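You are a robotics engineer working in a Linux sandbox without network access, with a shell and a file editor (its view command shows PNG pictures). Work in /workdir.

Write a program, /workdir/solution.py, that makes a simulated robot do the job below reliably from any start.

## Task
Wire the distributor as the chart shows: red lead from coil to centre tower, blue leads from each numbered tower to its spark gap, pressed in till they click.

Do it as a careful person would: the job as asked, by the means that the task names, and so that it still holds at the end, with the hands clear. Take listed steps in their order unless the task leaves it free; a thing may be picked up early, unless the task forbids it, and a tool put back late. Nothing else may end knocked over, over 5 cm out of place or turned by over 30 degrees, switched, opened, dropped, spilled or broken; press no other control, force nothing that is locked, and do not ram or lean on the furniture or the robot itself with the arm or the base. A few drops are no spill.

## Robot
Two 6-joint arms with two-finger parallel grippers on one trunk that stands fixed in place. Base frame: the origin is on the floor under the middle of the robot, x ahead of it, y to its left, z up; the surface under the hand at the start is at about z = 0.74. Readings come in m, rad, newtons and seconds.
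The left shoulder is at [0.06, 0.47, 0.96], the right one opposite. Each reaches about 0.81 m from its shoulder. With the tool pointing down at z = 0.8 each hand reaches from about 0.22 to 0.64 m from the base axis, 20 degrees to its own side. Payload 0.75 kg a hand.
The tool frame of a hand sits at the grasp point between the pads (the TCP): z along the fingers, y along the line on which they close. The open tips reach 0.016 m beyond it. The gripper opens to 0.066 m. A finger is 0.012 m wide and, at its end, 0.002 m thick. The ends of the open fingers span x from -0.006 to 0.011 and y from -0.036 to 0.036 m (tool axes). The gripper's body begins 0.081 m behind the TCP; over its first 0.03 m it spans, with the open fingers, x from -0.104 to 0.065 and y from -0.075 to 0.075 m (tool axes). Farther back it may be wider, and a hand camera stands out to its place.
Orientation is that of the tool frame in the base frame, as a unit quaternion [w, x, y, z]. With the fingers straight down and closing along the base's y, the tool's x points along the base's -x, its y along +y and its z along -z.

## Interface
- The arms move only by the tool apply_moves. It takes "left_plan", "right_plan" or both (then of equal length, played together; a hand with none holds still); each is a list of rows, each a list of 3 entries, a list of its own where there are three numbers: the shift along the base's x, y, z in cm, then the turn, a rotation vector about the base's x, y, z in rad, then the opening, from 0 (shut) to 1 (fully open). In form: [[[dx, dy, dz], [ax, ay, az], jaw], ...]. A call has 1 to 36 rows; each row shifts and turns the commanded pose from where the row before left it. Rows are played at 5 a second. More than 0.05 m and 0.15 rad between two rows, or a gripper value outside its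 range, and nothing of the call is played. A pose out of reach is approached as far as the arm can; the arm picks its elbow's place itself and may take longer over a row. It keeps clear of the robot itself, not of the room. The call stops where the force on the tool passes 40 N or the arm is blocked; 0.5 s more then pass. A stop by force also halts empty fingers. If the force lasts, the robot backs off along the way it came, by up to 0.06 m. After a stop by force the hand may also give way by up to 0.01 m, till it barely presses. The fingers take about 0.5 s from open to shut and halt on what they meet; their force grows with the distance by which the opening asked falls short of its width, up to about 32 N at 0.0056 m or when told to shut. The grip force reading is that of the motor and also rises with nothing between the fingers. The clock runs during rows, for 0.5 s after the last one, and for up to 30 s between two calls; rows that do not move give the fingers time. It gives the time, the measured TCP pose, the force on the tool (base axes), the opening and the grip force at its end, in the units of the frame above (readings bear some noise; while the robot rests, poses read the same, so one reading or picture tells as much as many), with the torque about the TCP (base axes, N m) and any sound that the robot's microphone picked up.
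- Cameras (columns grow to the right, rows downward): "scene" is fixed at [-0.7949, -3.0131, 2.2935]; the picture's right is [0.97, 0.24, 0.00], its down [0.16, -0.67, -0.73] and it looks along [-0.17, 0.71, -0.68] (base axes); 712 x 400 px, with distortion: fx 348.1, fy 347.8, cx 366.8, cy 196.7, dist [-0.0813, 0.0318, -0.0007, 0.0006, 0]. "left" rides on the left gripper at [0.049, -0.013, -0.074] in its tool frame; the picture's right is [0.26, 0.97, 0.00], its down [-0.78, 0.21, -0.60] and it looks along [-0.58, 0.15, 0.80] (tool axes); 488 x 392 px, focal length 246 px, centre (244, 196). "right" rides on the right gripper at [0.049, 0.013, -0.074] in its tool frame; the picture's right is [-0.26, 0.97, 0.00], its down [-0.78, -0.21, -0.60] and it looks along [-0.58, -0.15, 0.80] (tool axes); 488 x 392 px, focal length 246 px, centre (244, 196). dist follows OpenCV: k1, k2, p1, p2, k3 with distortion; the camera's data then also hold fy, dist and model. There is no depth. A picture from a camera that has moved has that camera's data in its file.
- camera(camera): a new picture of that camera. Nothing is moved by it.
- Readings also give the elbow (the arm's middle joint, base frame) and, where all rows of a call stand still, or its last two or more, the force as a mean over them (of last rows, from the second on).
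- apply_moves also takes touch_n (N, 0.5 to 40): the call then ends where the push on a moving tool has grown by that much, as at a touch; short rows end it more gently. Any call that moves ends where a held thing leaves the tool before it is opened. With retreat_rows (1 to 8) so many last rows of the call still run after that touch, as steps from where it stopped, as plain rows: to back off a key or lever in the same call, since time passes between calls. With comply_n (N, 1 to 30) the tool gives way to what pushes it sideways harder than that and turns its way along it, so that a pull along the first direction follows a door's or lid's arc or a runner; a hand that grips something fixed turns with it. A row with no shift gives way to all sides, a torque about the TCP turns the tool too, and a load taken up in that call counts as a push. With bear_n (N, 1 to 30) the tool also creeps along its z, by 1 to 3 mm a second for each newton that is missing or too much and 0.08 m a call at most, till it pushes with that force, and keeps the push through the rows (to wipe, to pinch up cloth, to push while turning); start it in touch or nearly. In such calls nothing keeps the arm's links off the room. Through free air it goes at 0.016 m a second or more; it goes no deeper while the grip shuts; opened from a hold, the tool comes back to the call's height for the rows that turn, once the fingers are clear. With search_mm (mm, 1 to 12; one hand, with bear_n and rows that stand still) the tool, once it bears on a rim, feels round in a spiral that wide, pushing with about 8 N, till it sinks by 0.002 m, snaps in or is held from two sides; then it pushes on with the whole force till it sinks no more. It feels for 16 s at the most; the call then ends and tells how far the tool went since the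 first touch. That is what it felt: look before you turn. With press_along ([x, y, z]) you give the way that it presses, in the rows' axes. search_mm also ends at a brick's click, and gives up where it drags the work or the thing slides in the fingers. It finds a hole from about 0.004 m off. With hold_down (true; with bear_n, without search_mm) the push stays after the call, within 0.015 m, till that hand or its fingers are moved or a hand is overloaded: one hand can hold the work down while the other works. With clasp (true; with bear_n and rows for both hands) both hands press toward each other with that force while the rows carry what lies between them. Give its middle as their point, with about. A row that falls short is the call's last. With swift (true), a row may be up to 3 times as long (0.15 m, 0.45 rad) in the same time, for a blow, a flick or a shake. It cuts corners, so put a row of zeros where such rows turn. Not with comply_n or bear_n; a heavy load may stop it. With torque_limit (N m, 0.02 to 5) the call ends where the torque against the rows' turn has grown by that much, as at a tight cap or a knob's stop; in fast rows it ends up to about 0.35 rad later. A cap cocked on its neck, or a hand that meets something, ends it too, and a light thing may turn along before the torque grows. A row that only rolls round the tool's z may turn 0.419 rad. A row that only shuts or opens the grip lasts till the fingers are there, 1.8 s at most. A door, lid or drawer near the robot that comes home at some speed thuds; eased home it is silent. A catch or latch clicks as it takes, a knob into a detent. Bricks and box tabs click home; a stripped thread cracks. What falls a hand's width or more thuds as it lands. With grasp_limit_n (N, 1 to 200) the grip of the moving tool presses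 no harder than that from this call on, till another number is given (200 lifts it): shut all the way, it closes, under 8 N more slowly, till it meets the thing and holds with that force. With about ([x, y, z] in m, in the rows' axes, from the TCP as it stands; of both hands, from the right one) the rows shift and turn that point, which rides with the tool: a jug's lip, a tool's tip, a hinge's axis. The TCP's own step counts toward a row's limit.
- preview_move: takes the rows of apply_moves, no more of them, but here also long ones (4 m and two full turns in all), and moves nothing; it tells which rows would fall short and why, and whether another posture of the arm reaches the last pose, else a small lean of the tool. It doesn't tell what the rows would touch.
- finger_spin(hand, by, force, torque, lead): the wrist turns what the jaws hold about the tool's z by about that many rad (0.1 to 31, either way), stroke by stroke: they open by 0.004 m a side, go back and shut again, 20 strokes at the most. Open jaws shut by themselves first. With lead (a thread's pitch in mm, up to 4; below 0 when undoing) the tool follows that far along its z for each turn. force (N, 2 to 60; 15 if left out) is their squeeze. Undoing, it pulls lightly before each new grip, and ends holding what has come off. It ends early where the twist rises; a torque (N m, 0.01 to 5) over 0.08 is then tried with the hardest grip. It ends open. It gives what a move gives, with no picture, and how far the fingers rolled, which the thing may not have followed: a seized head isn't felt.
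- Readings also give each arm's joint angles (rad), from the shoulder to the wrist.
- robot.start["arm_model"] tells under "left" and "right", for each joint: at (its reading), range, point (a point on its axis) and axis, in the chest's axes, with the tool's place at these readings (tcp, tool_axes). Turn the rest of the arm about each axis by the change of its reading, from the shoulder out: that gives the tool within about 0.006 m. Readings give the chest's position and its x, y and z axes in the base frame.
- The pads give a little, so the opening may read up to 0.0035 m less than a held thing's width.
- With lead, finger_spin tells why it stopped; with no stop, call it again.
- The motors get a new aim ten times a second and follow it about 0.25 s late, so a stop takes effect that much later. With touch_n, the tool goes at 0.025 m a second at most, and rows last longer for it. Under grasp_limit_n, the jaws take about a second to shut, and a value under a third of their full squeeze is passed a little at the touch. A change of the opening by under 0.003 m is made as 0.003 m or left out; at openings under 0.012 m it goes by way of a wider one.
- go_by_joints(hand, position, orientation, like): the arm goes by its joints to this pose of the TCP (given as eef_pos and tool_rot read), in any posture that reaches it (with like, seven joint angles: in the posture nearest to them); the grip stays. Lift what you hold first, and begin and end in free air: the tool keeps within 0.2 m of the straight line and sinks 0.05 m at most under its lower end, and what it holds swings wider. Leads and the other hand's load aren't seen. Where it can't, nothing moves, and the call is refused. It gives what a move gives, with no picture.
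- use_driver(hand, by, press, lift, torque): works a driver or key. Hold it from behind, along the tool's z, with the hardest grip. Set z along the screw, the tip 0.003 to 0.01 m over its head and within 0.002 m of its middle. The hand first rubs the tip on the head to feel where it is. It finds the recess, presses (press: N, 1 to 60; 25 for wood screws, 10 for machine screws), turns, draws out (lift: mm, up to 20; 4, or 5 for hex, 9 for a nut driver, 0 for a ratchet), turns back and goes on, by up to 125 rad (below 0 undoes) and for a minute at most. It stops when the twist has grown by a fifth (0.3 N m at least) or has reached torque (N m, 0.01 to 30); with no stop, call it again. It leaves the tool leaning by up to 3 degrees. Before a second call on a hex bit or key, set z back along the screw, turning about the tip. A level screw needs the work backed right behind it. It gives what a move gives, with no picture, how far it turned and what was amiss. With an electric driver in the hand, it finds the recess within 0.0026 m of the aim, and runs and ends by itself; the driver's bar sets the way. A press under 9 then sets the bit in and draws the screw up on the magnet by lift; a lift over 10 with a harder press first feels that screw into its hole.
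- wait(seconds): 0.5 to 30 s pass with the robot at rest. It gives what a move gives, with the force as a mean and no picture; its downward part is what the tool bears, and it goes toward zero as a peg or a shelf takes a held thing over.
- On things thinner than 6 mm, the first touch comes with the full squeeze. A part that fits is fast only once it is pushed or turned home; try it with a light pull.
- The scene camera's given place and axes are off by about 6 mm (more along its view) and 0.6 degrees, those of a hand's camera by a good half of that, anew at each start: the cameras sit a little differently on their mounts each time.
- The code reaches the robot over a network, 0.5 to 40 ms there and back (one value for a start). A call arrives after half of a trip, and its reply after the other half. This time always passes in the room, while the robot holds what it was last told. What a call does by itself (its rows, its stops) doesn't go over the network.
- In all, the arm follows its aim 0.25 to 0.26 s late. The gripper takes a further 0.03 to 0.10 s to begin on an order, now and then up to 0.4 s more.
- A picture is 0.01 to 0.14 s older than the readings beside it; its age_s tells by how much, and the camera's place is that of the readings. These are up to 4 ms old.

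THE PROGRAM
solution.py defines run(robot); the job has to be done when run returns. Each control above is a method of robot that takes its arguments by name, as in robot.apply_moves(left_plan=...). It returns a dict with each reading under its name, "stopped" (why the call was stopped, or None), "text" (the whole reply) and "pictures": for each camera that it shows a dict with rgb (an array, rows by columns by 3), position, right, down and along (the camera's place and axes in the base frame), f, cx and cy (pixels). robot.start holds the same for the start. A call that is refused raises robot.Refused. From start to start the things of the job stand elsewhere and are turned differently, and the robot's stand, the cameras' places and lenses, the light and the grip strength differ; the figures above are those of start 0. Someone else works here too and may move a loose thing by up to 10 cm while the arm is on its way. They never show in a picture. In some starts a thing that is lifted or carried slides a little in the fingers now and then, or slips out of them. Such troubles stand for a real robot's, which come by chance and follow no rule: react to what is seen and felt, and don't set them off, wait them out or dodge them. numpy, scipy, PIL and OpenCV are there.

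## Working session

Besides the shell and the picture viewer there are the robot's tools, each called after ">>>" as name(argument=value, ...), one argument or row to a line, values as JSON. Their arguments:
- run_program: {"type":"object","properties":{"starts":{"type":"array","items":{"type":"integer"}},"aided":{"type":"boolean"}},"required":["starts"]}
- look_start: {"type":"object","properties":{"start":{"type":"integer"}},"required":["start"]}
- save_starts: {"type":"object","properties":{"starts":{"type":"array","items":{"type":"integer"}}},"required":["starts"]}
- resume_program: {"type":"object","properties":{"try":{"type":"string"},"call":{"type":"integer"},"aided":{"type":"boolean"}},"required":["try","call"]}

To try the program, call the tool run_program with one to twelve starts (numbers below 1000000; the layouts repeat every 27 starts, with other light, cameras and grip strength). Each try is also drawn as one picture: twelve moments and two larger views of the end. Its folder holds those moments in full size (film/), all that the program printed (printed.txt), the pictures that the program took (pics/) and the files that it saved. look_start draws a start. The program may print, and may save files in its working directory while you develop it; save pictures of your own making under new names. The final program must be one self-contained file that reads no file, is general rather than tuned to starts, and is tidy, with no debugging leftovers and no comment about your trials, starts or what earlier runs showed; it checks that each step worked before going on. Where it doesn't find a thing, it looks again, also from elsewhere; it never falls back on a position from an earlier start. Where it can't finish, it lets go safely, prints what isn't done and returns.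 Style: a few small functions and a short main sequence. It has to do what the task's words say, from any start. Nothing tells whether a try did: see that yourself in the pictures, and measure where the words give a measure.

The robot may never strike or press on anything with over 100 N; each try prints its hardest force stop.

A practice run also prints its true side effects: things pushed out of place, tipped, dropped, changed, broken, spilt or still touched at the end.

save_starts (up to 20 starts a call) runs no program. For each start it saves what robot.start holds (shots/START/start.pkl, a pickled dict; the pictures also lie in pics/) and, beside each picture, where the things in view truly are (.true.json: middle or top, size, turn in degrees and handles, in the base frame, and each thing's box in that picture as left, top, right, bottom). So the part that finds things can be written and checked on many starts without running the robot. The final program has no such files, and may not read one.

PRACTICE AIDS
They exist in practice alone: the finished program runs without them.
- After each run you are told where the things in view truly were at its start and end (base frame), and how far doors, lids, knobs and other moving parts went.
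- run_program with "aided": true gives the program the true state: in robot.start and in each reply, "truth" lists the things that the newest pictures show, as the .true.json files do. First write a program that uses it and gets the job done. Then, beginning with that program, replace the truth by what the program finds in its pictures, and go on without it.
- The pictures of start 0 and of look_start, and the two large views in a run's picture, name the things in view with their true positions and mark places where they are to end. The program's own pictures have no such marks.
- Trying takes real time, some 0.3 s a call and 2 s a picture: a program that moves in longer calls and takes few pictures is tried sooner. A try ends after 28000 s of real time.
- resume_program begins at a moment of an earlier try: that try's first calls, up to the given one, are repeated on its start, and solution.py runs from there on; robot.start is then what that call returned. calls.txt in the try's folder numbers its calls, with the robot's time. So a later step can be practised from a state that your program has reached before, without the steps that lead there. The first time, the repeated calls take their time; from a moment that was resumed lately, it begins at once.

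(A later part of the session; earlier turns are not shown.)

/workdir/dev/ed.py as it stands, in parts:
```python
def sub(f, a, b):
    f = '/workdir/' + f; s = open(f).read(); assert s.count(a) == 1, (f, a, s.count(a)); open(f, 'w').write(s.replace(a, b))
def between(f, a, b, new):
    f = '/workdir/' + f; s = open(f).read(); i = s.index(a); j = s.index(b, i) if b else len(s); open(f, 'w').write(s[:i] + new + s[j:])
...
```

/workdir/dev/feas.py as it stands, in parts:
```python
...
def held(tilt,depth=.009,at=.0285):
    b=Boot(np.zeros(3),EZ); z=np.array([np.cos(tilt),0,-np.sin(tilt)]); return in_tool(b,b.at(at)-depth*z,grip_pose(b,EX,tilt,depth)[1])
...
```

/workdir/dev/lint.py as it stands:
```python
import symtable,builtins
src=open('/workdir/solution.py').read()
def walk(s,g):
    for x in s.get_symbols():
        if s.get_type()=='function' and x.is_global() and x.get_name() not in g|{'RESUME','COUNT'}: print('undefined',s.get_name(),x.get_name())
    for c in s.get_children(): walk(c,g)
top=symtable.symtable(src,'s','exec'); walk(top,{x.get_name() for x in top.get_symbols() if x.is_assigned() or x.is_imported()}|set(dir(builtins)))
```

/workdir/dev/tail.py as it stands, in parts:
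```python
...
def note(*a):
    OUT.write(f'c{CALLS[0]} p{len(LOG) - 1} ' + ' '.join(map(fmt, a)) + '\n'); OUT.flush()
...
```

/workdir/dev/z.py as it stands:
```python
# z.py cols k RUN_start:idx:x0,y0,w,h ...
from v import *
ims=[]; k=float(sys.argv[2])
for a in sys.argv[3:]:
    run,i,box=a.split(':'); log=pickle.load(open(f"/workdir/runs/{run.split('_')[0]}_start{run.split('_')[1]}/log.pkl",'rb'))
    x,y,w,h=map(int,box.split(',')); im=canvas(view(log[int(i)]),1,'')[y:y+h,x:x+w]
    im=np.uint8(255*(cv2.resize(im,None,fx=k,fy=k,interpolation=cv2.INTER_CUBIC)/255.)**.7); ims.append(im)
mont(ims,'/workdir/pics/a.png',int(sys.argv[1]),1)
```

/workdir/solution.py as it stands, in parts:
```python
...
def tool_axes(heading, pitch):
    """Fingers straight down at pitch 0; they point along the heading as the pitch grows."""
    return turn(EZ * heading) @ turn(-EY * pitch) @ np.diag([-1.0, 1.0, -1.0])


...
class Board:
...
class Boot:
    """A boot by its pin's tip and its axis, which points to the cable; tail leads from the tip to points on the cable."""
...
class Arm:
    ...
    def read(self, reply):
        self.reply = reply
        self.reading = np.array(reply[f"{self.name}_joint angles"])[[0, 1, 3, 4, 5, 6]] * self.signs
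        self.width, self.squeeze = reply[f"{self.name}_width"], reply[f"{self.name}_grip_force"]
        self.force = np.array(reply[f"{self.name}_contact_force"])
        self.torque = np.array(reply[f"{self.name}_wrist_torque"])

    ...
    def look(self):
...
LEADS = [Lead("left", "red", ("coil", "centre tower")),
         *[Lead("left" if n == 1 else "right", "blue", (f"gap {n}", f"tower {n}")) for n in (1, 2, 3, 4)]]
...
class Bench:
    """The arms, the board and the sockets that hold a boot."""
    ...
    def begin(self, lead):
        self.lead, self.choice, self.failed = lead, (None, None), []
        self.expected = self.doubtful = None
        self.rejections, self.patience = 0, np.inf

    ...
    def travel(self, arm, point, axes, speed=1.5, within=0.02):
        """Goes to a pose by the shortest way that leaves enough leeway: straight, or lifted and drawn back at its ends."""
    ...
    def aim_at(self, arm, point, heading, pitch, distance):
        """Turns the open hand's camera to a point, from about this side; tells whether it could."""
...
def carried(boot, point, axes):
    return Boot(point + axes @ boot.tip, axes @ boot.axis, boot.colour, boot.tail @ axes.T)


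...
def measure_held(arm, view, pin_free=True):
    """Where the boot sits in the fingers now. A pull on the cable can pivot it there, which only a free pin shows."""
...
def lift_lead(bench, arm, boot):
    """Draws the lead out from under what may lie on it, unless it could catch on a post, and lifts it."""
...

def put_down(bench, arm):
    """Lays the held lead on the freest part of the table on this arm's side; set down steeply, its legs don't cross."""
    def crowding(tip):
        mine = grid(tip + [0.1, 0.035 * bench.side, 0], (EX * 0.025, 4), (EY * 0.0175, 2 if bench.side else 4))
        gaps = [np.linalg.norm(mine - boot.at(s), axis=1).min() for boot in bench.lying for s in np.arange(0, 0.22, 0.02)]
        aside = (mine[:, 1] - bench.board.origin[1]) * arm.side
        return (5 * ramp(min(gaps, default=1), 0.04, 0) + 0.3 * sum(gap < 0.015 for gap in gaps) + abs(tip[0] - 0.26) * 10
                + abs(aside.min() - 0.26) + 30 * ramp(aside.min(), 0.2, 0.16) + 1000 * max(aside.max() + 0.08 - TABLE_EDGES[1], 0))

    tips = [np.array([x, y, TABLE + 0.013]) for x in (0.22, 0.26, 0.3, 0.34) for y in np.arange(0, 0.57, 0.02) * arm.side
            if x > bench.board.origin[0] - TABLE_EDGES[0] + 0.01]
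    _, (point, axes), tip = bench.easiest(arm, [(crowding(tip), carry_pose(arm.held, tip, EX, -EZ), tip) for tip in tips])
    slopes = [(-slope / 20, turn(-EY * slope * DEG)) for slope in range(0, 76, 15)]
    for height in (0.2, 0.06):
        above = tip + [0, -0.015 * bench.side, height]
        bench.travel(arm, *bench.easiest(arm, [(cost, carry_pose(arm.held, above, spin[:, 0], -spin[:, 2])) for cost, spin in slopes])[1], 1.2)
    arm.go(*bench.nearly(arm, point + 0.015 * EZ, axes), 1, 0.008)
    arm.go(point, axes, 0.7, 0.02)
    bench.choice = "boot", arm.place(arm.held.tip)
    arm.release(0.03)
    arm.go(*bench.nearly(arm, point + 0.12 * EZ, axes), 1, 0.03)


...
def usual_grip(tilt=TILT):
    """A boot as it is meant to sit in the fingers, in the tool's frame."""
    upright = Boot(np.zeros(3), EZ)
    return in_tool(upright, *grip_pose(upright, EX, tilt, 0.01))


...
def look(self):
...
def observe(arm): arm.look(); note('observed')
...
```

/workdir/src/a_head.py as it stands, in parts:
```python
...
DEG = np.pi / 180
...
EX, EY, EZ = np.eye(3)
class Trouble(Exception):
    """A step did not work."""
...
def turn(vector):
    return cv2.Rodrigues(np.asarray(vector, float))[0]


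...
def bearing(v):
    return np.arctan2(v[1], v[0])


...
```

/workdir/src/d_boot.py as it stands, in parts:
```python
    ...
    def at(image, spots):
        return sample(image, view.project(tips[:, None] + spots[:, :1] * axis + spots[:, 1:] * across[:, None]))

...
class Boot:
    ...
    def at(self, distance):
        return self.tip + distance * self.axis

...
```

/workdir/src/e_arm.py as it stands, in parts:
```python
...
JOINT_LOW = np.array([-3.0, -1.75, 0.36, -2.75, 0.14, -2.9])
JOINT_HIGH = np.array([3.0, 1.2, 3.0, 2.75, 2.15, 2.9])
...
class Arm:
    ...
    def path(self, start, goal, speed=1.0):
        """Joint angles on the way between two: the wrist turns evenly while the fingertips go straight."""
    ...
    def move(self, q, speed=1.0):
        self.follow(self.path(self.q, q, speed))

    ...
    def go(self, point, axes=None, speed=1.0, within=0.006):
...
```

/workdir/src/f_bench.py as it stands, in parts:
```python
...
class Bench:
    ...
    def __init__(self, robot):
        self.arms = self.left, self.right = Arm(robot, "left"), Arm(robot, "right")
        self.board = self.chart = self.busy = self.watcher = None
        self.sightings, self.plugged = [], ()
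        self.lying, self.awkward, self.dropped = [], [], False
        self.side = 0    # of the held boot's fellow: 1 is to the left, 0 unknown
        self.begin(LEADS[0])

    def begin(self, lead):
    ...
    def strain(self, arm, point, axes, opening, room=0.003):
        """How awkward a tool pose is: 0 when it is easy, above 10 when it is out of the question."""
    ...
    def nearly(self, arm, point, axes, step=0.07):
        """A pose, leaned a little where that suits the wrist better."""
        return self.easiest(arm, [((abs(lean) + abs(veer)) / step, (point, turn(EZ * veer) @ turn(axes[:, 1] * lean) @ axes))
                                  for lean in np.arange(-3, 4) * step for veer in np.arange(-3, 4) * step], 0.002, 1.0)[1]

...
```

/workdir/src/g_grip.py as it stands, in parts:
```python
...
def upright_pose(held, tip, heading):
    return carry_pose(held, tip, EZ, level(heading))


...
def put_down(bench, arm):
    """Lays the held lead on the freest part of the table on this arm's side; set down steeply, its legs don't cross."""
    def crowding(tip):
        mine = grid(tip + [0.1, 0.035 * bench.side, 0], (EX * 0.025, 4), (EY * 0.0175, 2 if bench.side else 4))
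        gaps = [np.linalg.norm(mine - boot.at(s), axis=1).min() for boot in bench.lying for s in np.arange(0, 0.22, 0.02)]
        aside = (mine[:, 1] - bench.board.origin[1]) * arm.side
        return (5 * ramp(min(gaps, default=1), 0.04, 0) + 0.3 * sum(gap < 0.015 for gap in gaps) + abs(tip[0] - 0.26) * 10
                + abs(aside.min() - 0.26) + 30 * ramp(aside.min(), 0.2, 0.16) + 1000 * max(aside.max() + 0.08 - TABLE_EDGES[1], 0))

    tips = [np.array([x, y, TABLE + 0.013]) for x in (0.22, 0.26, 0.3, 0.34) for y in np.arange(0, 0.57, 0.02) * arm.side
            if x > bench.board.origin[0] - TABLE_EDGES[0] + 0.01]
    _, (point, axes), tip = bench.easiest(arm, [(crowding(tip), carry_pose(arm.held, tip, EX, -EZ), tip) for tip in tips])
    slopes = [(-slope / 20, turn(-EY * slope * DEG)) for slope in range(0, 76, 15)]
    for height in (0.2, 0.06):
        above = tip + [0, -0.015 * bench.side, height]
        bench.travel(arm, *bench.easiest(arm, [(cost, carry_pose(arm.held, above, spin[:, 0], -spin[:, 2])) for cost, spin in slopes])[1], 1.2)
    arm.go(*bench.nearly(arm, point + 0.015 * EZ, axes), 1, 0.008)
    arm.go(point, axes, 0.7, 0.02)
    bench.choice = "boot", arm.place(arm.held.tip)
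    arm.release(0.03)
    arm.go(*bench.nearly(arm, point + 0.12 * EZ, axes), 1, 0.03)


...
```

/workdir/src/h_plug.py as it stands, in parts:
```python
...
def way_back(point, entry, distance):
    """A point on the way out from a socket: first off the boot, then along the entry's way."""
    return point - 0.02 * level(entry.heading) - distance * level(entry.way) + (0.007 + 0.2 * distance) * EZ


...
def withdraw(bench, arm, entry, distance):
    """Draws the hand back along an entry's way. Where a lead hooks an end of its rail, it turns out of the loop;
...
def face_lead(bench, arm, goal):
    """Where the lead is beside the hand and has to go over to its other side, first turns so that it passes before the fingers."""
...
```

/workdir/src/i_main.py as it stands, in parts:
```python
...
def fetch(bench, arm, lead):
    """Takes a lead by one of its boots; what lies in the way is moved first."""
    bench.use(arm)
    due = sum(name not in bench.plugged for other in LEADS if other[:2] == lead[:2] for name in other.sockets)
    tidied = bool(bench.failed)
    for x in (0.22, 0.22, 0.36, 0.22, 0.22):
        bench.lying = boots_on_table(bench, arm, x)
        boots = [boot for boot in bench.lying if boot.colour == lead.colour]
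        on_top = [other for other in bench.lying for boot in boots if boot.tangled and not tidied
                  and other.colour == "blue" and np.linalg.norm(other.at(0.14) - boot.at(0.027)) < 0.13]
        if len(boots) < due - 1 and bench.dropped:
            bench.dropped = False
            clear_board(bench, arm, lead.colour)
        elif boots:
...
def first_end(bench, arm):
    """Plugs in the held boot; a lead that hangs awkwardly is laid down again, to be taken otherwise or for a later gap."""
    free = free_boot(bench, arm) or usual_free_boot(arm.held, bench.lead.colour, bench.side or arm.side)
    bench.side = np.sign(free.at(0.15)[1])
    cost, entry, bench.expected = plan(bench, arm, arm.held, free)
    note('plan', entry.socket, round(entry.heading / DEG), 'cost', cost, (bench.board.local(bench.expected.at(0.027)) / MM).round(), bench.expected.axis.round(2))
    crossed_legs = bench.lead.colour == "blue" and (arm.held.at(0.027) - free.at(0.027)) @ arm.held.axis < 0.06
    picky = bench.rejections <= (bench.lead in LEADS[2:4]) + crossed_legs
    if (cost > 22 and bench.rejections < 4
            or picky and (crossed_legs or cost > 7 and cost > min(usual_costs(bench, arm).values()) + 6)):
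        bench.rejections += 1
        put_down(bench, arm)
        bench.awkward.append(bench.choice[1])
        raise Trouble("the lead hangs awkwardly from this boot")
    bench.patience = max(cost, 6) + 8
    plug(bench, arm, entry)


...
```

View /workdir/pics/a.png

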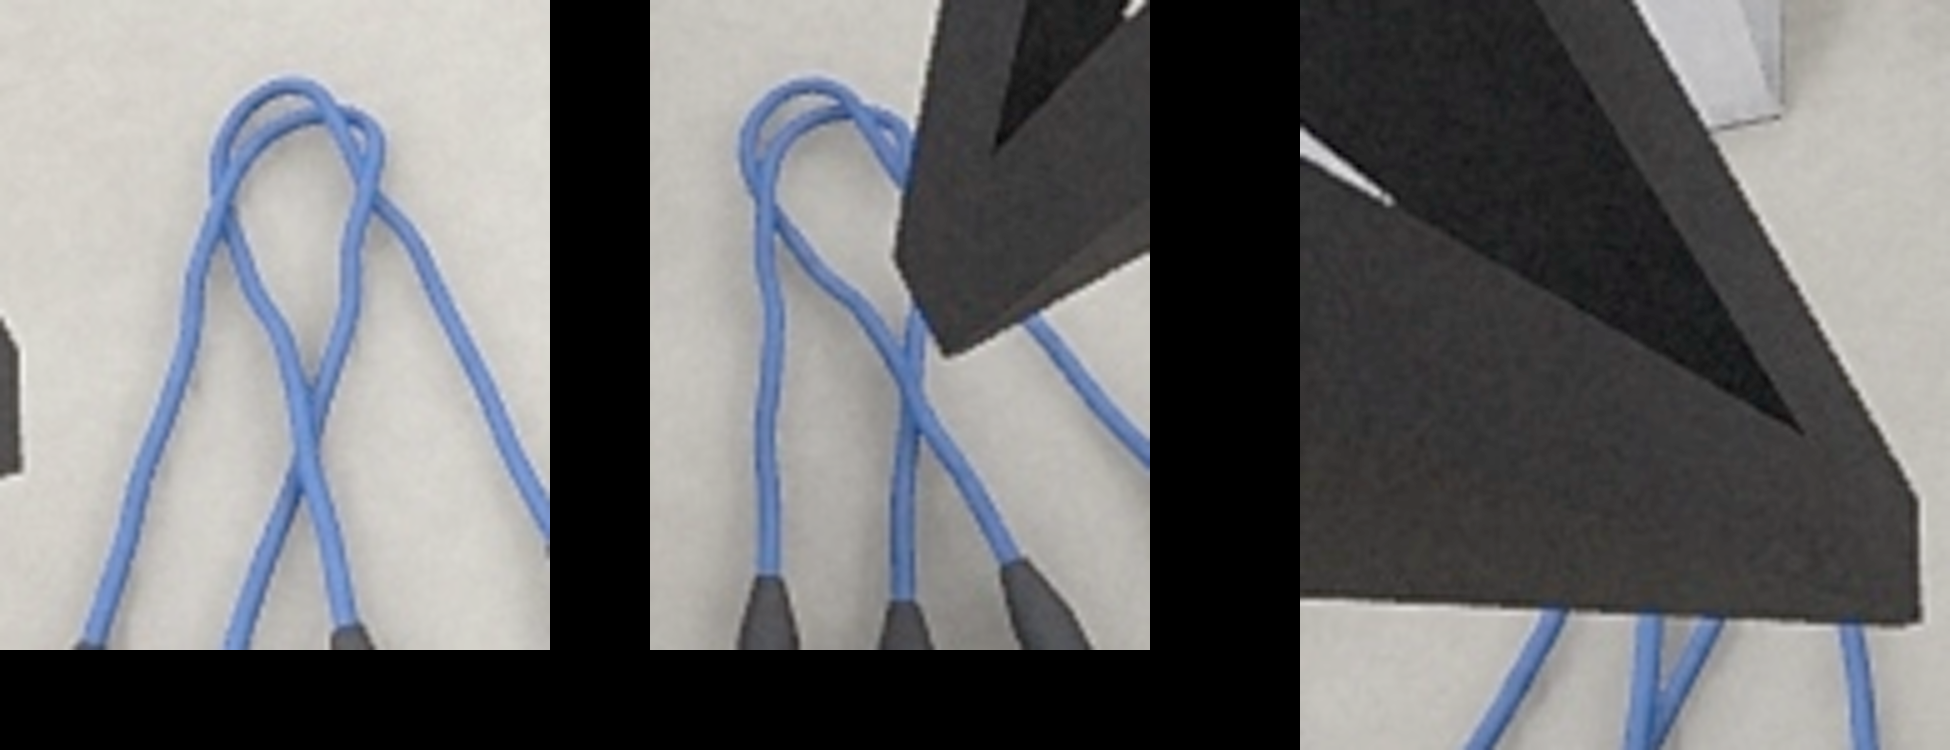

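```bash
cd /workdir && cp -r src src_old14 && python3 - <<'E'
import sys; sys.path.insert(0,'dev')
import os; os.chdir('dev')
from ed import *
between(H,'def withdraw(','def face_lead(','''def withdraw(bench, arm, entry, distance):
    """Draws the hand back along an entry's way. Where a lead hooks an end of its rail, as lead 1 would on the way from
    its tower, it turns out of the loop; where one is wound round it, it rolls to either side to let that slide off."""
    (point, axes), gone, roll, hooks = arm.pose(), 0, 0, 0
    while hooks < 6:
        start, hooked = point + 0.05 * (roll * axes[:, 1] + abs(roll) * EZ), True
        pose = bench.nearly(arm, way_back(start, entry, gone), axes @ turn(EZ * roll))
        if gone > (0.1 if roll else 0.04) and bench.strain(arm, *pose, arm.opening) > 20:
            return
        with suppress(Trouble):
            arm.go(*pose, 1, 1)
            hooked = np.linalg.norm(arm.force) > 11 and gone > 0
        if hooks or hooked or entry.socket == 'tower 1': note('hooked' if hooked else '  out', gone, roll, (arm.force @ arm.pose()[1]).round(), arm.torque[2], round(bearing(arm.pose()[1][:, 2]) / DEG))
        side = int(entry.socket == "tower 1" and 0.02 < gone < 0.05 and not hooks)
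        if hooked:
            side = np.sign(arm.torque[2]) * (abs(arm.torque[2]) > 0.032 * np.linalg.norm(arm.force))
        if side:
            spin, hook = turn(EZ * 0.28 * side), axes @ np.array([0, -0.07 * side, -0.089])
            point, axes = point + hook - spin @ hook + 0.01 * side * axes[:, 1], spin @ axes
        elif hooked:
            roll = -1.15 * roll or -0.6 * arm.side
        elif gone >= (0.15 if hooks else distance):
            return
        gone, hooks = max(gone - 0.035, 0.01) if hooked else gone + 0.016, hooks + hooked
    raise Trouble("a lead has hooked the hand")


''')
E
cat dev/ed.py; cat dev/x.sh dev/exp2.py; cat mk.sh; sed -n '/^def withdraw/,/^def face_lead/p' src/h_plug.py | tail -5; for s in 145 55 90; do grep -B4 -m1 hooked runs/051_start$s/notes.txt | cut -c1-80;  grep "===== 1 3" runs/051_start$s/notes.txt; done
```

```text
def sub(f, a, b):
    f = '/workdir/' + f; s = open(f).read(); assert s.count(a) == 1, (f, a, s.count(a)); open(f, 'w').write(s.replace(a, b))
def between(f, a, b, new):
    f = '/workdir/' + f; s = open(f).read(); i = s.index(a); j = s.index(b, i) if b else len(s); open(f, 'w').write(s[:i] + new + s[j:])
A, B, C, D, E, F, G, H, I = ['src/' + n + '.py' for n in 'a_head b_view c_board d_boot e_arm f_bench g_grip h_plug i_main'.split()]
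x () 
{ 
    ./mk.sh $1 $2 > /dev/null;
    echo "ENTRY = $3; WATCH = $4; DODGES = $5" >> solution.py;
    cat dev/exp3.py >> solution.py
}
x2() { ./mk.sh $1 $2; echo "ENTRY = $3" >> solution.py; cat dev/exp2.py >> solution.py; }
def _run(robot):
    import base64
    st = pickle.loads(base64.b64decode(RESUME)); bench = Bench(robot); bench.board = Board(*st['board']); bench.plugged = st['plugged'] + (ENTRY[0],); bench.begin(LEADS[st['lead']])
    for n, d in st['arms'].items(): getattr(bench, n).__dict__.update({k: d[k] for k in ('errors', 'mount')})
    arm = bench.busy = getattr(bench, ENTRY[3])
    try:
        withdraw(bench, arm, Entry(0, ENTRY[0], ENTRY[1] * DEG, ENTRY[2] * DEG), 0.15); bench.park(arm)
    except Trouble as t: oops(t); back_out(bench, arm)
    inspect(bench, arm)
#!/bin/bash
# mk.sh [RUN call count]
cd /workdir && cat src/[a-y]_*.py > solution.py
if [ -n "$1" ]; then python -c "
import pickle,base64,sys
print('RESUME = %r\nCOUNT = ${3:-5}' % base64.b64encode(pickle.dumps(pickle.load(open('runs/$1/states.pkl','rb'))[$2])))" >> solution.py; fi
cat dev/tail.py >> solution.py && python -m py_compile solution.py && python dev/lint.py && date
        gone, hooks = max(gone - 0.035, 0.01) if hooked else gone + 0.016, hooks + hooked
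    raise Trouble("a lead has hooked the hand")


def face_lead(bench, arm, goal):
c301 p94   off [-0.3  0.4 -2.7] [-0.8 -0.3] 80 0.72
c310 p94   press 5/0/2 8/3/4 12/1/6 14/4/6 18/3/7 19/4/10 23/8/11* 23/5/11*
c312 p96   one [ -0.7   0.6 -13.9] [ 0.6 -1. ] 173
c312 p96   off [ -0.6   0.5 -14. ] [-0.7 -0.4] 76 0.70
c319 p96 hooked 0.09 0 [ 2. -3. 28.] 1.01 -22
c266 p78 ===== 1 3 473.50
c325 p126   off [-0.1  0.  -1.9] [-0.4 -0.4] 59 0.58
c332 p126   press 5/3/3 8/1/7 13/2/9 16/3/9 16/4/13* 24/6/13*
c334 p128   one [ -1.3   1.  -14. ] [ 0.5 -0.6] 151
c334 p128   off [ -0.3   0.5 -13.8] [ 0.1 -0.2] 79 0.57
c340 p128 hooked 0.07 0 [-1. -2. 11.] 0.26 -28
c290 p108 ===== 1 3 467.40
c276 p99   off [-0.1  0.1 -2.9] [-0.2 -0.6] 44 0.72
c285 p99   press 6/1/1 7/3/4 9/5/4 12/4/5 15/6/6 18/4/6 17/8/9* 20/5/10*
c287 p101   one [ -0.5   0.1 -13.9] [ 1.  -1.3] 138
c287 p101   off [ -0.1   0.2 -13.8] [-0.1 -1.1] 59 0.66
c294 p101 hooked 0.09 0 [ 3. -4. 29.] 1.28 -25
c232 p77 ===== 1 3 390.70
```

```bash
cd /workdir && cat > dev/exp4.py <<'E'
def setup(robot):
    import base64
    st = pickle.loads(base64.b64decode(RESUME)); bench = Bench(robot); bench.board = Board(*st['board']); bench.plugged = st['plugged']; bench.begin(LEADS[st['lead']])
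    for n, d in st['arms'].items(): getattr(bench, n).__dict__.update({k: d[k] for k in ('errors', 'mount')})
    bench.lying = [Boot(*b) for b in st['lying']]; bench.busy = bench.right
    return bench, bench.right, bench.left
E
cat > dev/e90.py <<'E'
def _run(robot):
    bench, arm, eye = setup(robot); arm.opening = 0; arm.held = usual_grip(30 * DEG); arm.held.colour = 'blue'
    measure_held(arm, arm.look()); bench.side = SIDE
    bench.aim_at(eye, np.array([.33, -.25, .86]), -80 * DEG, 45 * DEG, .45); observe(eye)
    _follow = arm.follow
    def follow(path):
        h = len(path) // 2
        if h > 4: _follow(path[:h]); observe(eye)
        _follow(path[h if h > 4 else 0:]); observe(eye)
    arm.follow = follow
    put_down(bench, arm); observe(arm)
E
grep "=====" runs/051_start90/notes.txt | head -8; ./mk.sh 051_start90 347; echo "SIDE = 1" >> solution.py; cat dev/exp4.py dev/e90.py >> solution.py
```

```text
c31 p9 ===== 0 0 42.70
c104 p34 ===== 0 1 195.80
c169 p56 ===== 1 2 287.50
c232 p77 ===== 1 3 390.70
c306 p101 ===== 2 4 492.50
c347 p110 ===== 2 4 619.70
c423 p134 ===== 2 5 749.40
c488 p156 ===== 3 6 843.80
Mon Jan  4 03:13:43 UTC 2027
```

>>> resume_program(
  try="051_start90",
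  call=333,
  aided=true,
)

```text
start 90: the program ran to its end; ended at 615 s after 21 calls; force stops 0; side effects: wj lead is still touched; picture: runs/052_start90/film.png
truly, at the start (base frame, m): red ignition lead middle [0.283, 0.31, 0.744]; blue ignition lead middle [0.457, 0.426, 0.744]; lead boot middle [0.373, 0.517, 0.748], turned -127.0 degrees; lead boot middle [0.346, 0.482, 0.748], turned -127.0 degrees; blue ignition lead middle [0.314, 0.007, 0.793]; blue ignition lead middle [0.363, -0.159, 0.744]; lead boot middle [0.24, -0.178, 0.748], turned -71.0 degrees; lead boot middle [0.254, -0.22, 0.748], turned -71.0 degrees; blue ignition lead middle [0.416, -0.377, 0.744]; lead boot middle [0.306, -0.319, 0.748], turned -108.0 degrees; lead boot middle [0.293, -0.361, 0.748], turned -108.0 degrees
truly, at the end (base frame, m): red ignition lead middle [0.46, 0.193, 0.985]; blue ignition lead middle [0.352, 0.175, 0.973]; blue ignition lead middle [0.412, -0.298, 0.917]; lead boot middle [0.354, -0.306, 0.823], turned -38.0 degrees; lead boot middle [0.419, -0.319, 0.796], turned -38.0 degrees; blue ignition lead middle [0.362, -0.159, 0.744]; lead boot middle [0.24, -0.178, 0.748], turned -71.0 degrees; lead boot middle [0.251, -0.215, 0.748], turned -74.0 degrees; blue ignition lead middle [0.416, -0.377, 0.744]; lead boot middle [0.306, -0.319, 0.748], turned -108.0 degrees; lead boot middle [0.293, -0.361, 0.748], turned -108.0 degrees
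```

```bash
cd /workdir/dev; tail -1 ../runs/052_start90/notes.txt; python3 z.py 5 1.3 $(for i in 1 2 3 4 5 6 7 8 9; do echo 052_90:$i:130,30,250,300; done) 2>&1 | tail -1
```

```text
c21 p10 observed
```

View /workdir/pics/a.png

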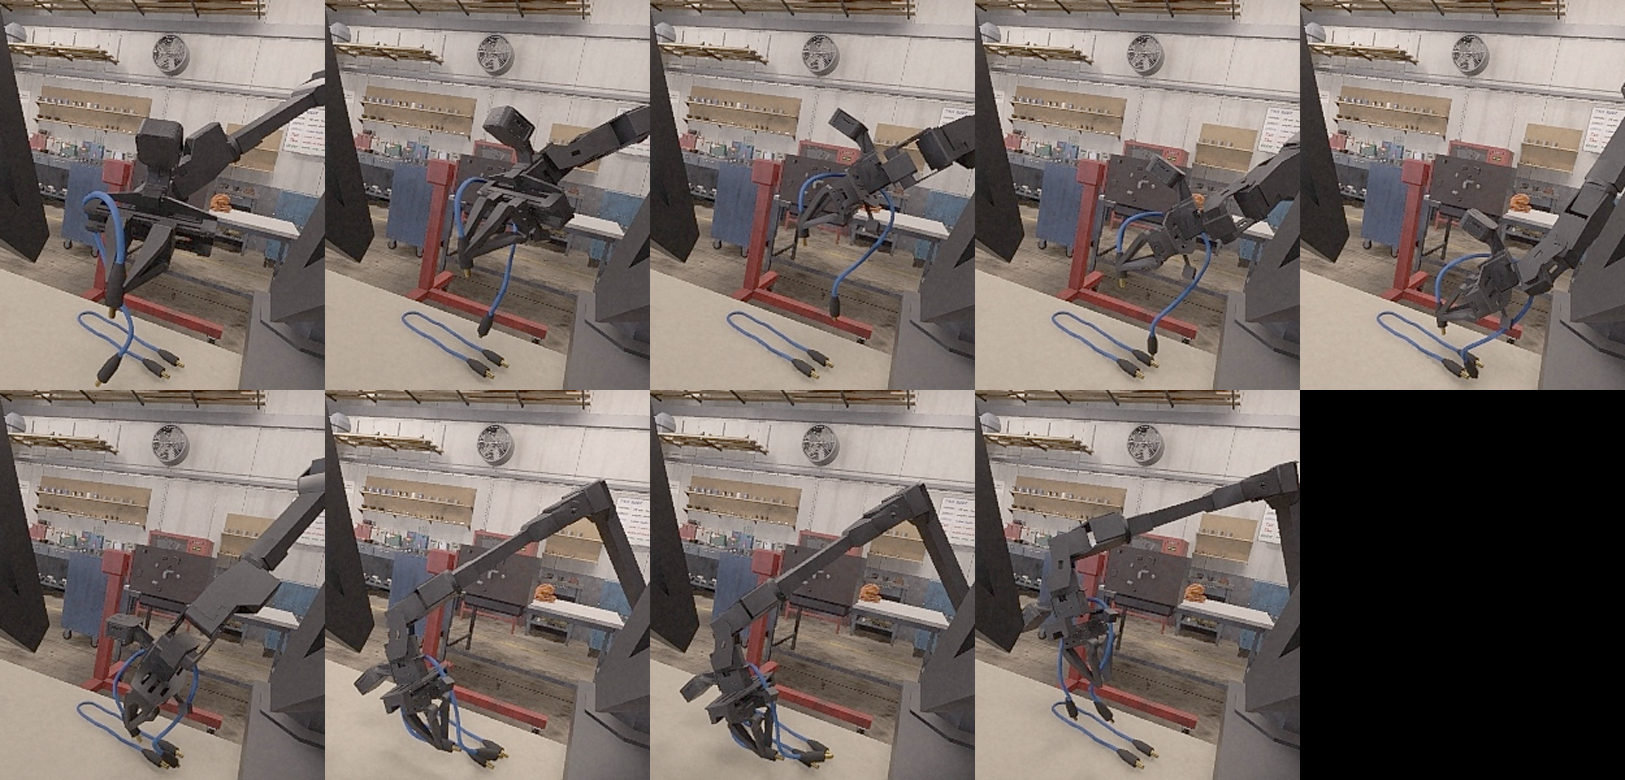

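```bash
cd /workdir && sed -i 's/^    put_down(bench, arm); observe(arm)/    note(arm.q); arm.move(np.clip(arm.q + [0, 0, 0, 0, 0, 1.6], JOINT_LOW, JOINT_HIGH), 2); put_down(bench, arm); observe(arm)/' dev/e90.py;  ./mk.sh 051_start90 347; echo "SIDE = -1" >> solution.py; cat dev/exp4.py dev/e90.py >> solution.py
```

```text
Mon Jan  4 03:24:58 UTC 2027
```

>>> resume_program(
  try="051_start90",
  call=333,
  aided=true,
)

```text
start 90: the program ran to its end; ended at 615 s after 25 calls; force stops 0; side effects: wj lead is still touched; picture: runs/053_start90/film.png
truly, at the start (base frame, m): red ignition lead middle [0.283, 0.31, 0.744]; blue ignition lead middle [0.457, 0.426, 0.744]; lead boot middle [0.373, 0.517, 0.748], turned -127.0 degrees; lead boot middle [0.346, 0.482, 0.748], turned -127.0 degrees; blue ignition lead middle [0.314, 0.007, 0.793]; blue ignition lead middle [0.363, -0.159, 0.744]; lead boot middle [0.24, -0.178, 0.748], turned -71.0 degrees; lead boot middle [0.254, -0.22, 0.748], turned -71.0 degrees; blue ignition lead middle [0.416, -0.377, 0.744]; lead boot middle [0.306, -0.319, 0.748], turned -108.0 degrees; lead boot middle [0.293, -0.361, 0.748], turned -108.0 degrees
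truly, at the end (base frame, m): red ignition lead middle [0.46, 0.193, 0.985]; blue ignition lead middle [0.352, 0.175, 0.973]; blue ignition lead middle [0.409, -0.227, 0.919]; lead boot middle [0.322, -0.227, 0.841], turned -34.0 degrees; lead boot middle [0.422, -0.243, 0.788], turned -40.0 degrees; blue ignition lead middle [0.362, -0.159, 0.744]; lead boot middle [0.24, -0.178, 0.748], turned -71.0 degrees; lead boot middle [0.251, -0.215, 0.748], turned -74.0 degrees; blue ignition lead middle [0.416, -0.377, 0.744]; lead boot middle [0.306, -0.319, 0.748], turned -108.0 degrees; lead boot middle [0.293, -0.361, 0.748], turned -108.0 degrees
```

```bash
cd /workdir/dev; tail -1 ../runs/053_start90/notes.txt; python3 z.py 5 1.2 $(for i in 2 3 4 5 6 7 8 9 10 11; do echo 053_90:$i:130,30,250,300; done) 2>&1 | tail -1
```

```text
c25 p12 observed
```

View /workdir/pics/a.png

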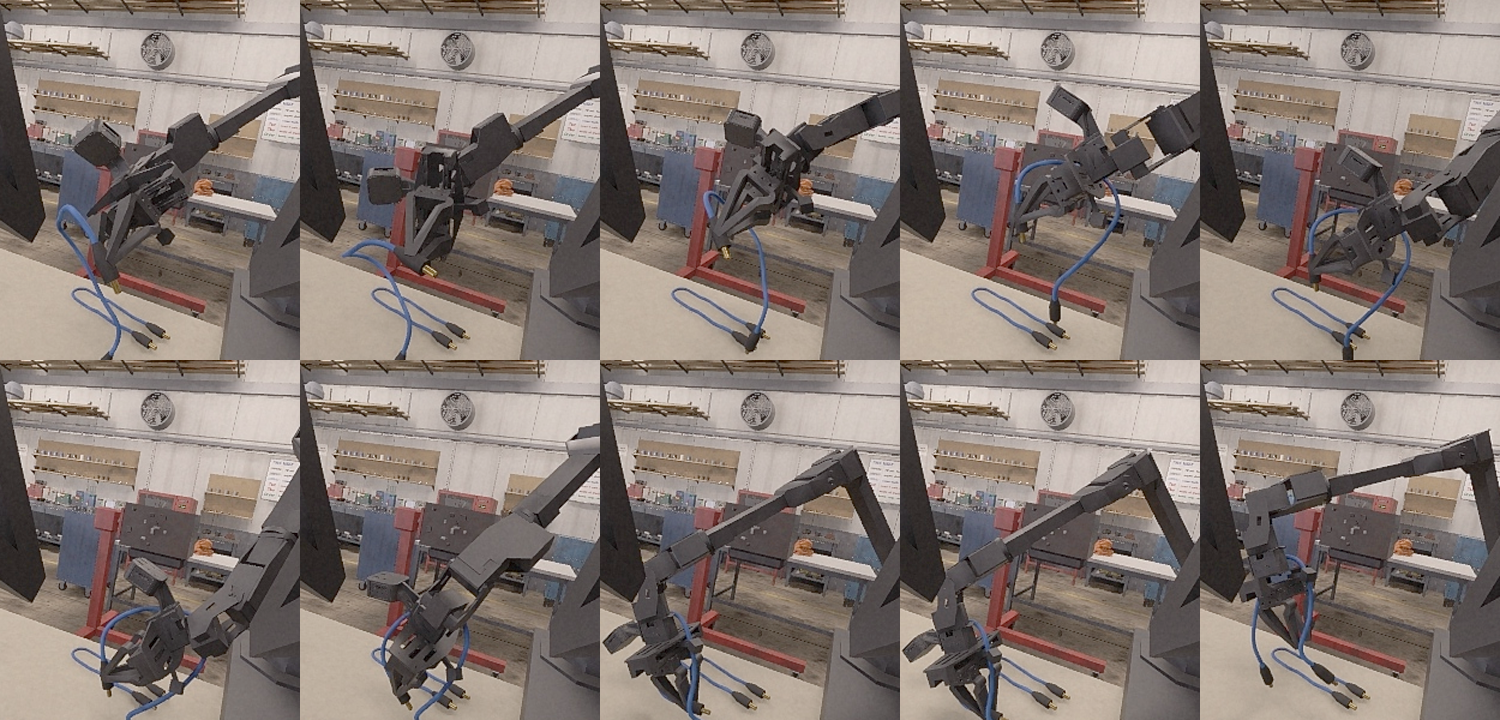

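```bash
cd /workdir && python3 - <<'E'
import sys; sys.path.insert(0,'dev')
from ed import *
sub(G,"def put_down(bench, arm):","def put_down(bench, arm, steepest=75):")
sub(G,"for slope in range(0, 76, 15)]","for slope in range(0, steepest + 1, 15)]")
E
sed -i 's/put_down(bench, arm); observe(arm)/put_down(bench, arm, 0); observe(arm)/' dev/e90.py;  ./mk.sh 051_start90 347; echo "SIDE = -1" >> solution.py; cat dev/exp4.py dev/e90.py >> solution.py
```

```text
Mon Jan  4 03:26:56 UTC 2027
```

>>> resume_program(
  try="051_start90",
  call=333,
  aided=true,
)

```text
start 90: the program ran to its end; ended at 603 s after 21 calls; force stops 0; side effects: none; picture: runs/054_start90/film.png
truly, at the start (base frame, m): red ignition lead middle [0.283, 0.31, 0.744]; blue ignition lead middle [0.457, 0.426, 0.744]; lead boot middle [0.373, 0.517, 0.748], turned -127.0 degrees; lead boot middle [0.346, 0.482, 0.748], turned -127.0 degrees; blue ignition lead middle [0.314, 0.007, 0.793]; blue ignition lead middle [0.363, -0.159, 0.744]; lead boot middle [0.24, -0.178, 0.748], turned -71.0 degrees; lead boot middle [0.254, -0.22, 0.748], turned -71.0 degrees; blue ignition lead middle [0.416, -0.377, 0.744]; lead boot middle [0.306, -0.319, 0.748], turned -108.0 degrees; lead boot middle [0.293, -0.361, 0.748], turned -108.0 degrees
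truly, at the end (base frame, m): red ignition lead middle [0.46, 0.193, 0.985]; blue ignition lead middle [0.352, 0.175, 0.973]; blue ignition lead middle [0.467, -0.227, 0.775]; lead boot middle [0.383, -0.279, 0.751], turned -68.0 degrees; lead boot middle [0.358, -0.224, 0.749], turned -89.0 degrees; blue ignition lead middle [0.362, -0.159, 0.744]; lead boot middle [0.24, -0.178, 0.748], turned -71.0 degrees; lead boot middle [0.251, -0.215, 0.748], turned -74.0 degrees; blue ignition lead middle [0.416, -0.377, 0.744]; lead boot middle [0.306, -0.319, 0.748], turned -108.0 degrees; lead boot middle [0.293, -0.361, 0.748], turned -108.0 degrees
```

```bash
cd /workdir/dev; tail -1 ../runs/054_start90/notes.txt; python3 z.py 5 1.2 $(for i in 3 4 5 6 7 8 9 10 11; do echo 054_90:$i:130,80,250,300; done) 2>&1 | tail -1
```

```text
c21 p10 observed
IndexError: list index out of range
```

View /workdir/pics/a.png

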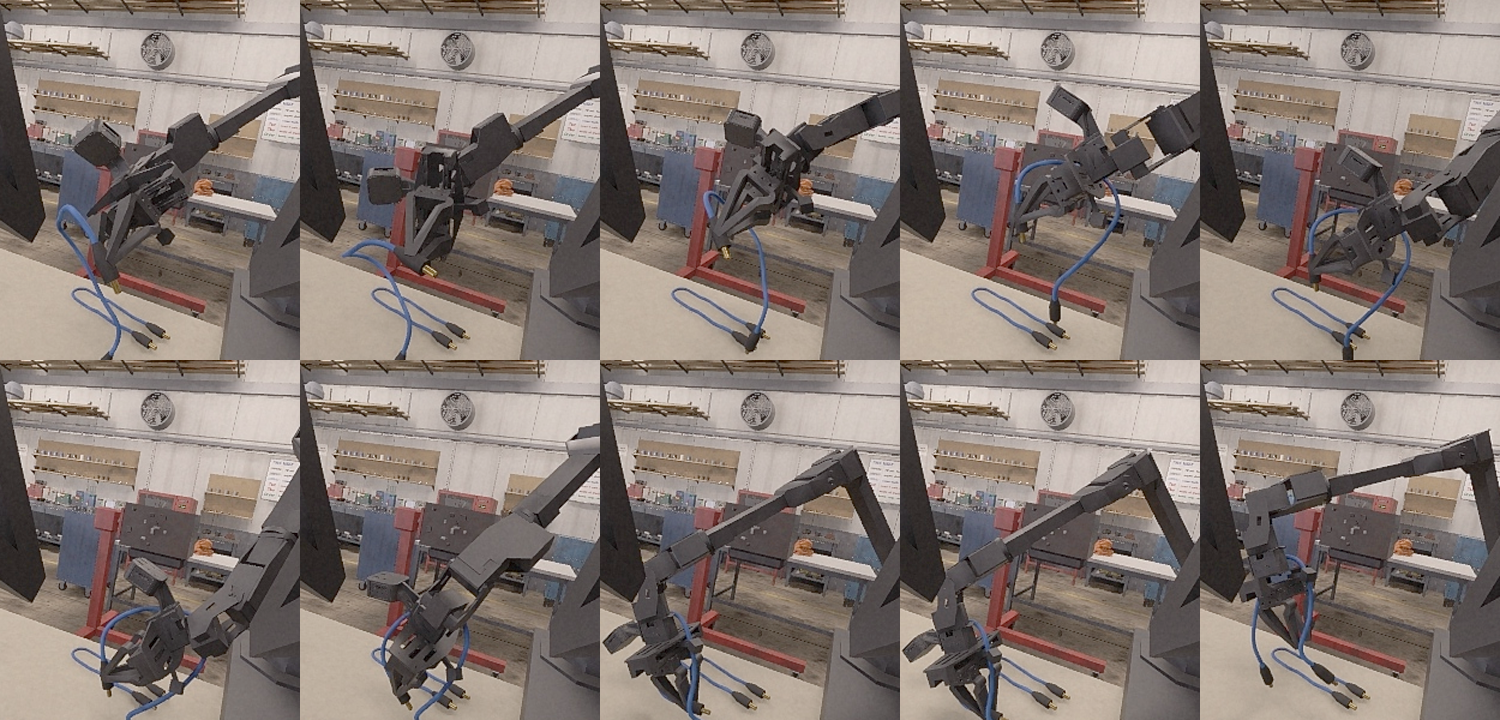

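```bash
cd /workdir && python3 - <<'E'
import sys; sys.path.insert(0,'dev')
from ed import *
sub(G,"def put_down(bench, arm, steepest=75):","def put_down(bench, arm):")
sub(G,'''set down steeply, its legs don't cross."""''','''set down steeply, its legs don't cross.
    One that is slung over the gripper's rail is rolled off it and set down flat."""''')
sub(G,"for slope in range(0, steepest + 1, 15)]\n","""for slope in ([0] if bench.slung else range(0, 76, 15))]
    if bench.slung:
        arm.move(np.clip(arm.q - [0, 0, 0, 0, 0, 1.6 * bench.slung], JOINT_LOW, JOINT_HIGH), 2)
""")
sub(F,"        self.side = 0    # of the held boot's fellow: 1 is to the left, 0 unknown\n","        self.side = 0     # of the held boot's fellow: 1 is to the left, 0 unknown\n        self.slung = 0    # the end of the gripper's rail over which the held lead hangs, if any\n")
sub(I,"    tidied = bool(bench.failed)\n","    tidied, bench.slung = bool(bench.failed), 0\n")
sub(I,"    bench.side = np.sign(free.at(0.15)[1])\n","""    ahead, aside, rise = upright_pose(arm.held, np.zeros(3), 0)[1] @ (free.at(0.027) - arm.held.at(0.027))
    bench.side, bench.slung = np.sign(free.at(0.15)[1]), np.sign(aside) * (ahead < -0.055)
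""")
sub(I,"""and (arm.held.at(0.027) - free.at(0.027)) @ arm.held.axis < 0.06""","and rise > -0.06")
E
awk '{p=substr($2,2)+0} p>=160 && p<=170' runs/050_start60/notes.txt | cut -c1-90; sed -n '508,518p' runs/050_start60/calls.txt | tr '\n' ';'
```

```text
c509 p160   one [ -0.1   0.1 -14.1] [-0.1 -0.5] 325
c509 p160   off [  0.5  -1.  -13.6] [-2.2  3.3] 91 0.53
c521 p160 ===== 3 6 879.90
c528 p163 ((blue [ 0.265 -0.123] -21 0.12 -1 -1 0.70) (blue [ 0.259 -0.268] 15 0.01 1 -4 2
c528 p163 chosen blue [ 0.265 -0.123  0.748] 38
c537 p166 held [ 0.2 -1.9 11.9] [-0.789 -0.007 -0.614] 15.00
c545 p168 seen ((2.11 0.94) (0.95 0.82)) pairs ()
c547 p169 seen ((2.13 0.95) (1.12 0.85)) pairs (2.58 0.92 -0.80)
c550 p170 seen ((1.98 0.92) (1.49 0.80) (0.68 0.65)) pairs (2.92 2.58 2.08)
c551 p170 free [   7.   21. -170.] [ 0.3  -0.33  0.9 ]
c551 p170 plan tower 3 80 cost 31.30 [ 46. -71. 118.] [0.35 0.55 0.76]
c558 p170 OOPS the lead hangs awkwardly from this boot first_end
c558 p170   at [ -86. -400.  144.] [-0.613  0.001 -0.79 ] [0.4 0.3 1.9 0.2 1.5 0.3] [-0.9 
c564 p170 ===== 3 6 992.50
508 872.7 s camera;509 873.0 s camera;510 874.7 s apply_moves;511 879.9 s apply_moves;512 881.0 s apply_moves;513 882.1 s apply_moves;514 883.2 s apply_moves;515 884.4 s apply_moves;516 885.5 s apply_moves;517 886.6 s apply_moves;518 887.8 s apply_moves;
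```

```bash
cd /workdir && cat > dev/e60.py <<'E'
def _run(robot):
    bench, arm, eye = setup(robot); arm.opening = 0; arm.held = usual_grip(38 * DEG); arm.held.colour = 'blue'
    measure_held(arm, arm.look()); bench.side = -1
    bench.aim_at(eye, np.array([.36, -.27, .92]), -85 * DEG, 55 * DEG, .5)
    lift_lead(bench, arm, carried(arm.held, *arm.pose())); observe(eye)
    pose = bench.nearly(arm, np.array([.3, -.3, 1.15]), tool_axes(0, -25 * DEG))
    bench.travel(arm, *pose); observe(eye)
    for axis, amp, n in ((2, 4.9, 2), (2, 12, 1), (2, 8, 2), (0, 6, 2), (1, 6, 2), (2, 14, 1)):
        row = lambda s: [(np.eye(3)[axis] * amp * s).tolist(), [0, 0, 0], 0]
        r = robot.apply_moves(right_plan=([row(-1)] * n + [row(1)] * n) * (16 // n), swift=True); arm.read(r); observe(eye)
E
./mk.sh 050_start60 521; cat dev/exp4.py dev/e60.py >> solution.py
```

```text
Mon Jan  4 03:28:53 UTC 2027
```

>>> resume_program(
  try="050_start60",
  call=537,
  aided=true,
)

```text
start 60: the program ran to its end; ended at 969 s after 19 calls; force stops 4, the hardest at 48 N; side effects: wj lead a is still touched; picture: runs/055_start60/film.png
truly, at the start (base frame, m): red ignition lead middle [0.336, 0.341, 0.744]; lead boot middle [0.23, 0.328, 0.748], turned -71.0 degrees; lead boot middle [0.244, 0.286, 0.748], turned -71.0 degrees; blue ignition lead middle [0.465, 0.527, 0.744]; lead boot middle [0.348, 0.486, 0.748], turned -61.0 degrees; lead boot middle [0.369, 0.447, 0.748], turned -61.0 degrees; blue ignition lead middle [0.371, -0.19, 0.749]; lead boot middle [0.267, -0.124, 0.749], turned -112.0 degrees; lead boot middle [0.251, -0.157, 0.749], turned -113.0 degrees; blue ignition lead middle [0.377, -0.218, 0.748]; lead boot middle [0.251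, -0.201, 0.75], turned -90.0 degrees; lead boot middle [0.26, -0.267, 0.749], turned -77.0 degrees; blue ignition lead middle [0.449, -0.415, 0.744]; lead boot middle [0.331, -0.376, 0.748], turned -98.0 degrees; lead boot middle [0.325, -0.42, 0.748], turned -98.0 degrees
truly, at the end (base frame, m): red ignition lead middle [0.435, 0.153, 1.004]; lead boot middle [0.43, 0.205, 0.898], turned -144.0 degrees; lead boot middle [0.43, 0.101, 0.904], turned -142.0 degrees; blue ignition lead middle [0.366, 0.112, 0.975]; lead boot middle [0.454, 0.124, 0.895], turned -83.0 degrees; lead boot middle [0.318, 0.115, 0.831], turned -121.0 degrees; blue ignition lead middle [0.371, -0.313, 1.056]; lead boot middle [0.286, -0.309, 1.145], turned -90.0 degrees; lead boot middle [0.271, -0.234, 0.955], turned -99.0 degrees; blue ignition lead middle [0.453, -0.43, 0.744]; lead boot middle [0.392, -0.325, 0.748], turned -141.0 degrees; lead boot middle [0.372, -0.337, 0.748], turned -148.0 degrees; blue ignition lead middle [0.338, 0.088, 0.974]; lead boot middle [0.318, 0.062, 0.831], turned -45.0 degrees; lead boot middle [0.406, 0.124, 0.895], turned -61.0 degrees
Refused('row 29 steps farther than a row can; nothing moved')
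```

```bash
cd /workdir/dev; rm ../pics/a.png; grep -v observed ../runs/055_start60/notes.txt | cut -c1-200; python3 z.py 4 1.2 $(for i in 1 2 3 4 5 6 7 8; do echo 055_60:$i:100,0,300,392; done) 2>&1 | tail -1
```

```text
c19 p7 EXC Refused('row 29 steps farther than a row can; nothing moved') (f call _answer) 54
IndexError: list index out of range
```

View /workdir/pics/a.png

```text
The path /workdir/pics/a.png does not exist. Please provide a valid path.
```

```bash
cd /workdir/dev && cat ../runs/055_start60/notes.txt | cut -c1-140; python3 z.py 4 1.2 $(for i in 1 2 3 4 5 6 7; do echo 055_60:$i:100,0,300,392; done) 2>&1 | tail -1; tail -14 ../runs/055_start60/calls.txt | tr '\n' ';'
```

```text
c6 p1 observed
c8 p2 observed
c10 p3 observed
c12 p4 observed
c14 p5 observed
c16 p6 observed
c18 p7 observed
c19 p7 EXC Refused('row 29 steps farther than a row can; nothing moved') (f call _answer) 54
542 930.1 s apply_moves;543 930.1 s camera;544 933.2 s apply_moves;545 933.2 s camera;546 940.2 s apply_moves;547 940.2 s camera;548 947.9 s apply_moves;549 947.9 s camera;550 954.8 s apply_moves;551 954.8 s camera;552 961.7 s apply_moves;553 961.7 s camera;554 968.7 s apply_moves;555 968.7 s camera;
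```

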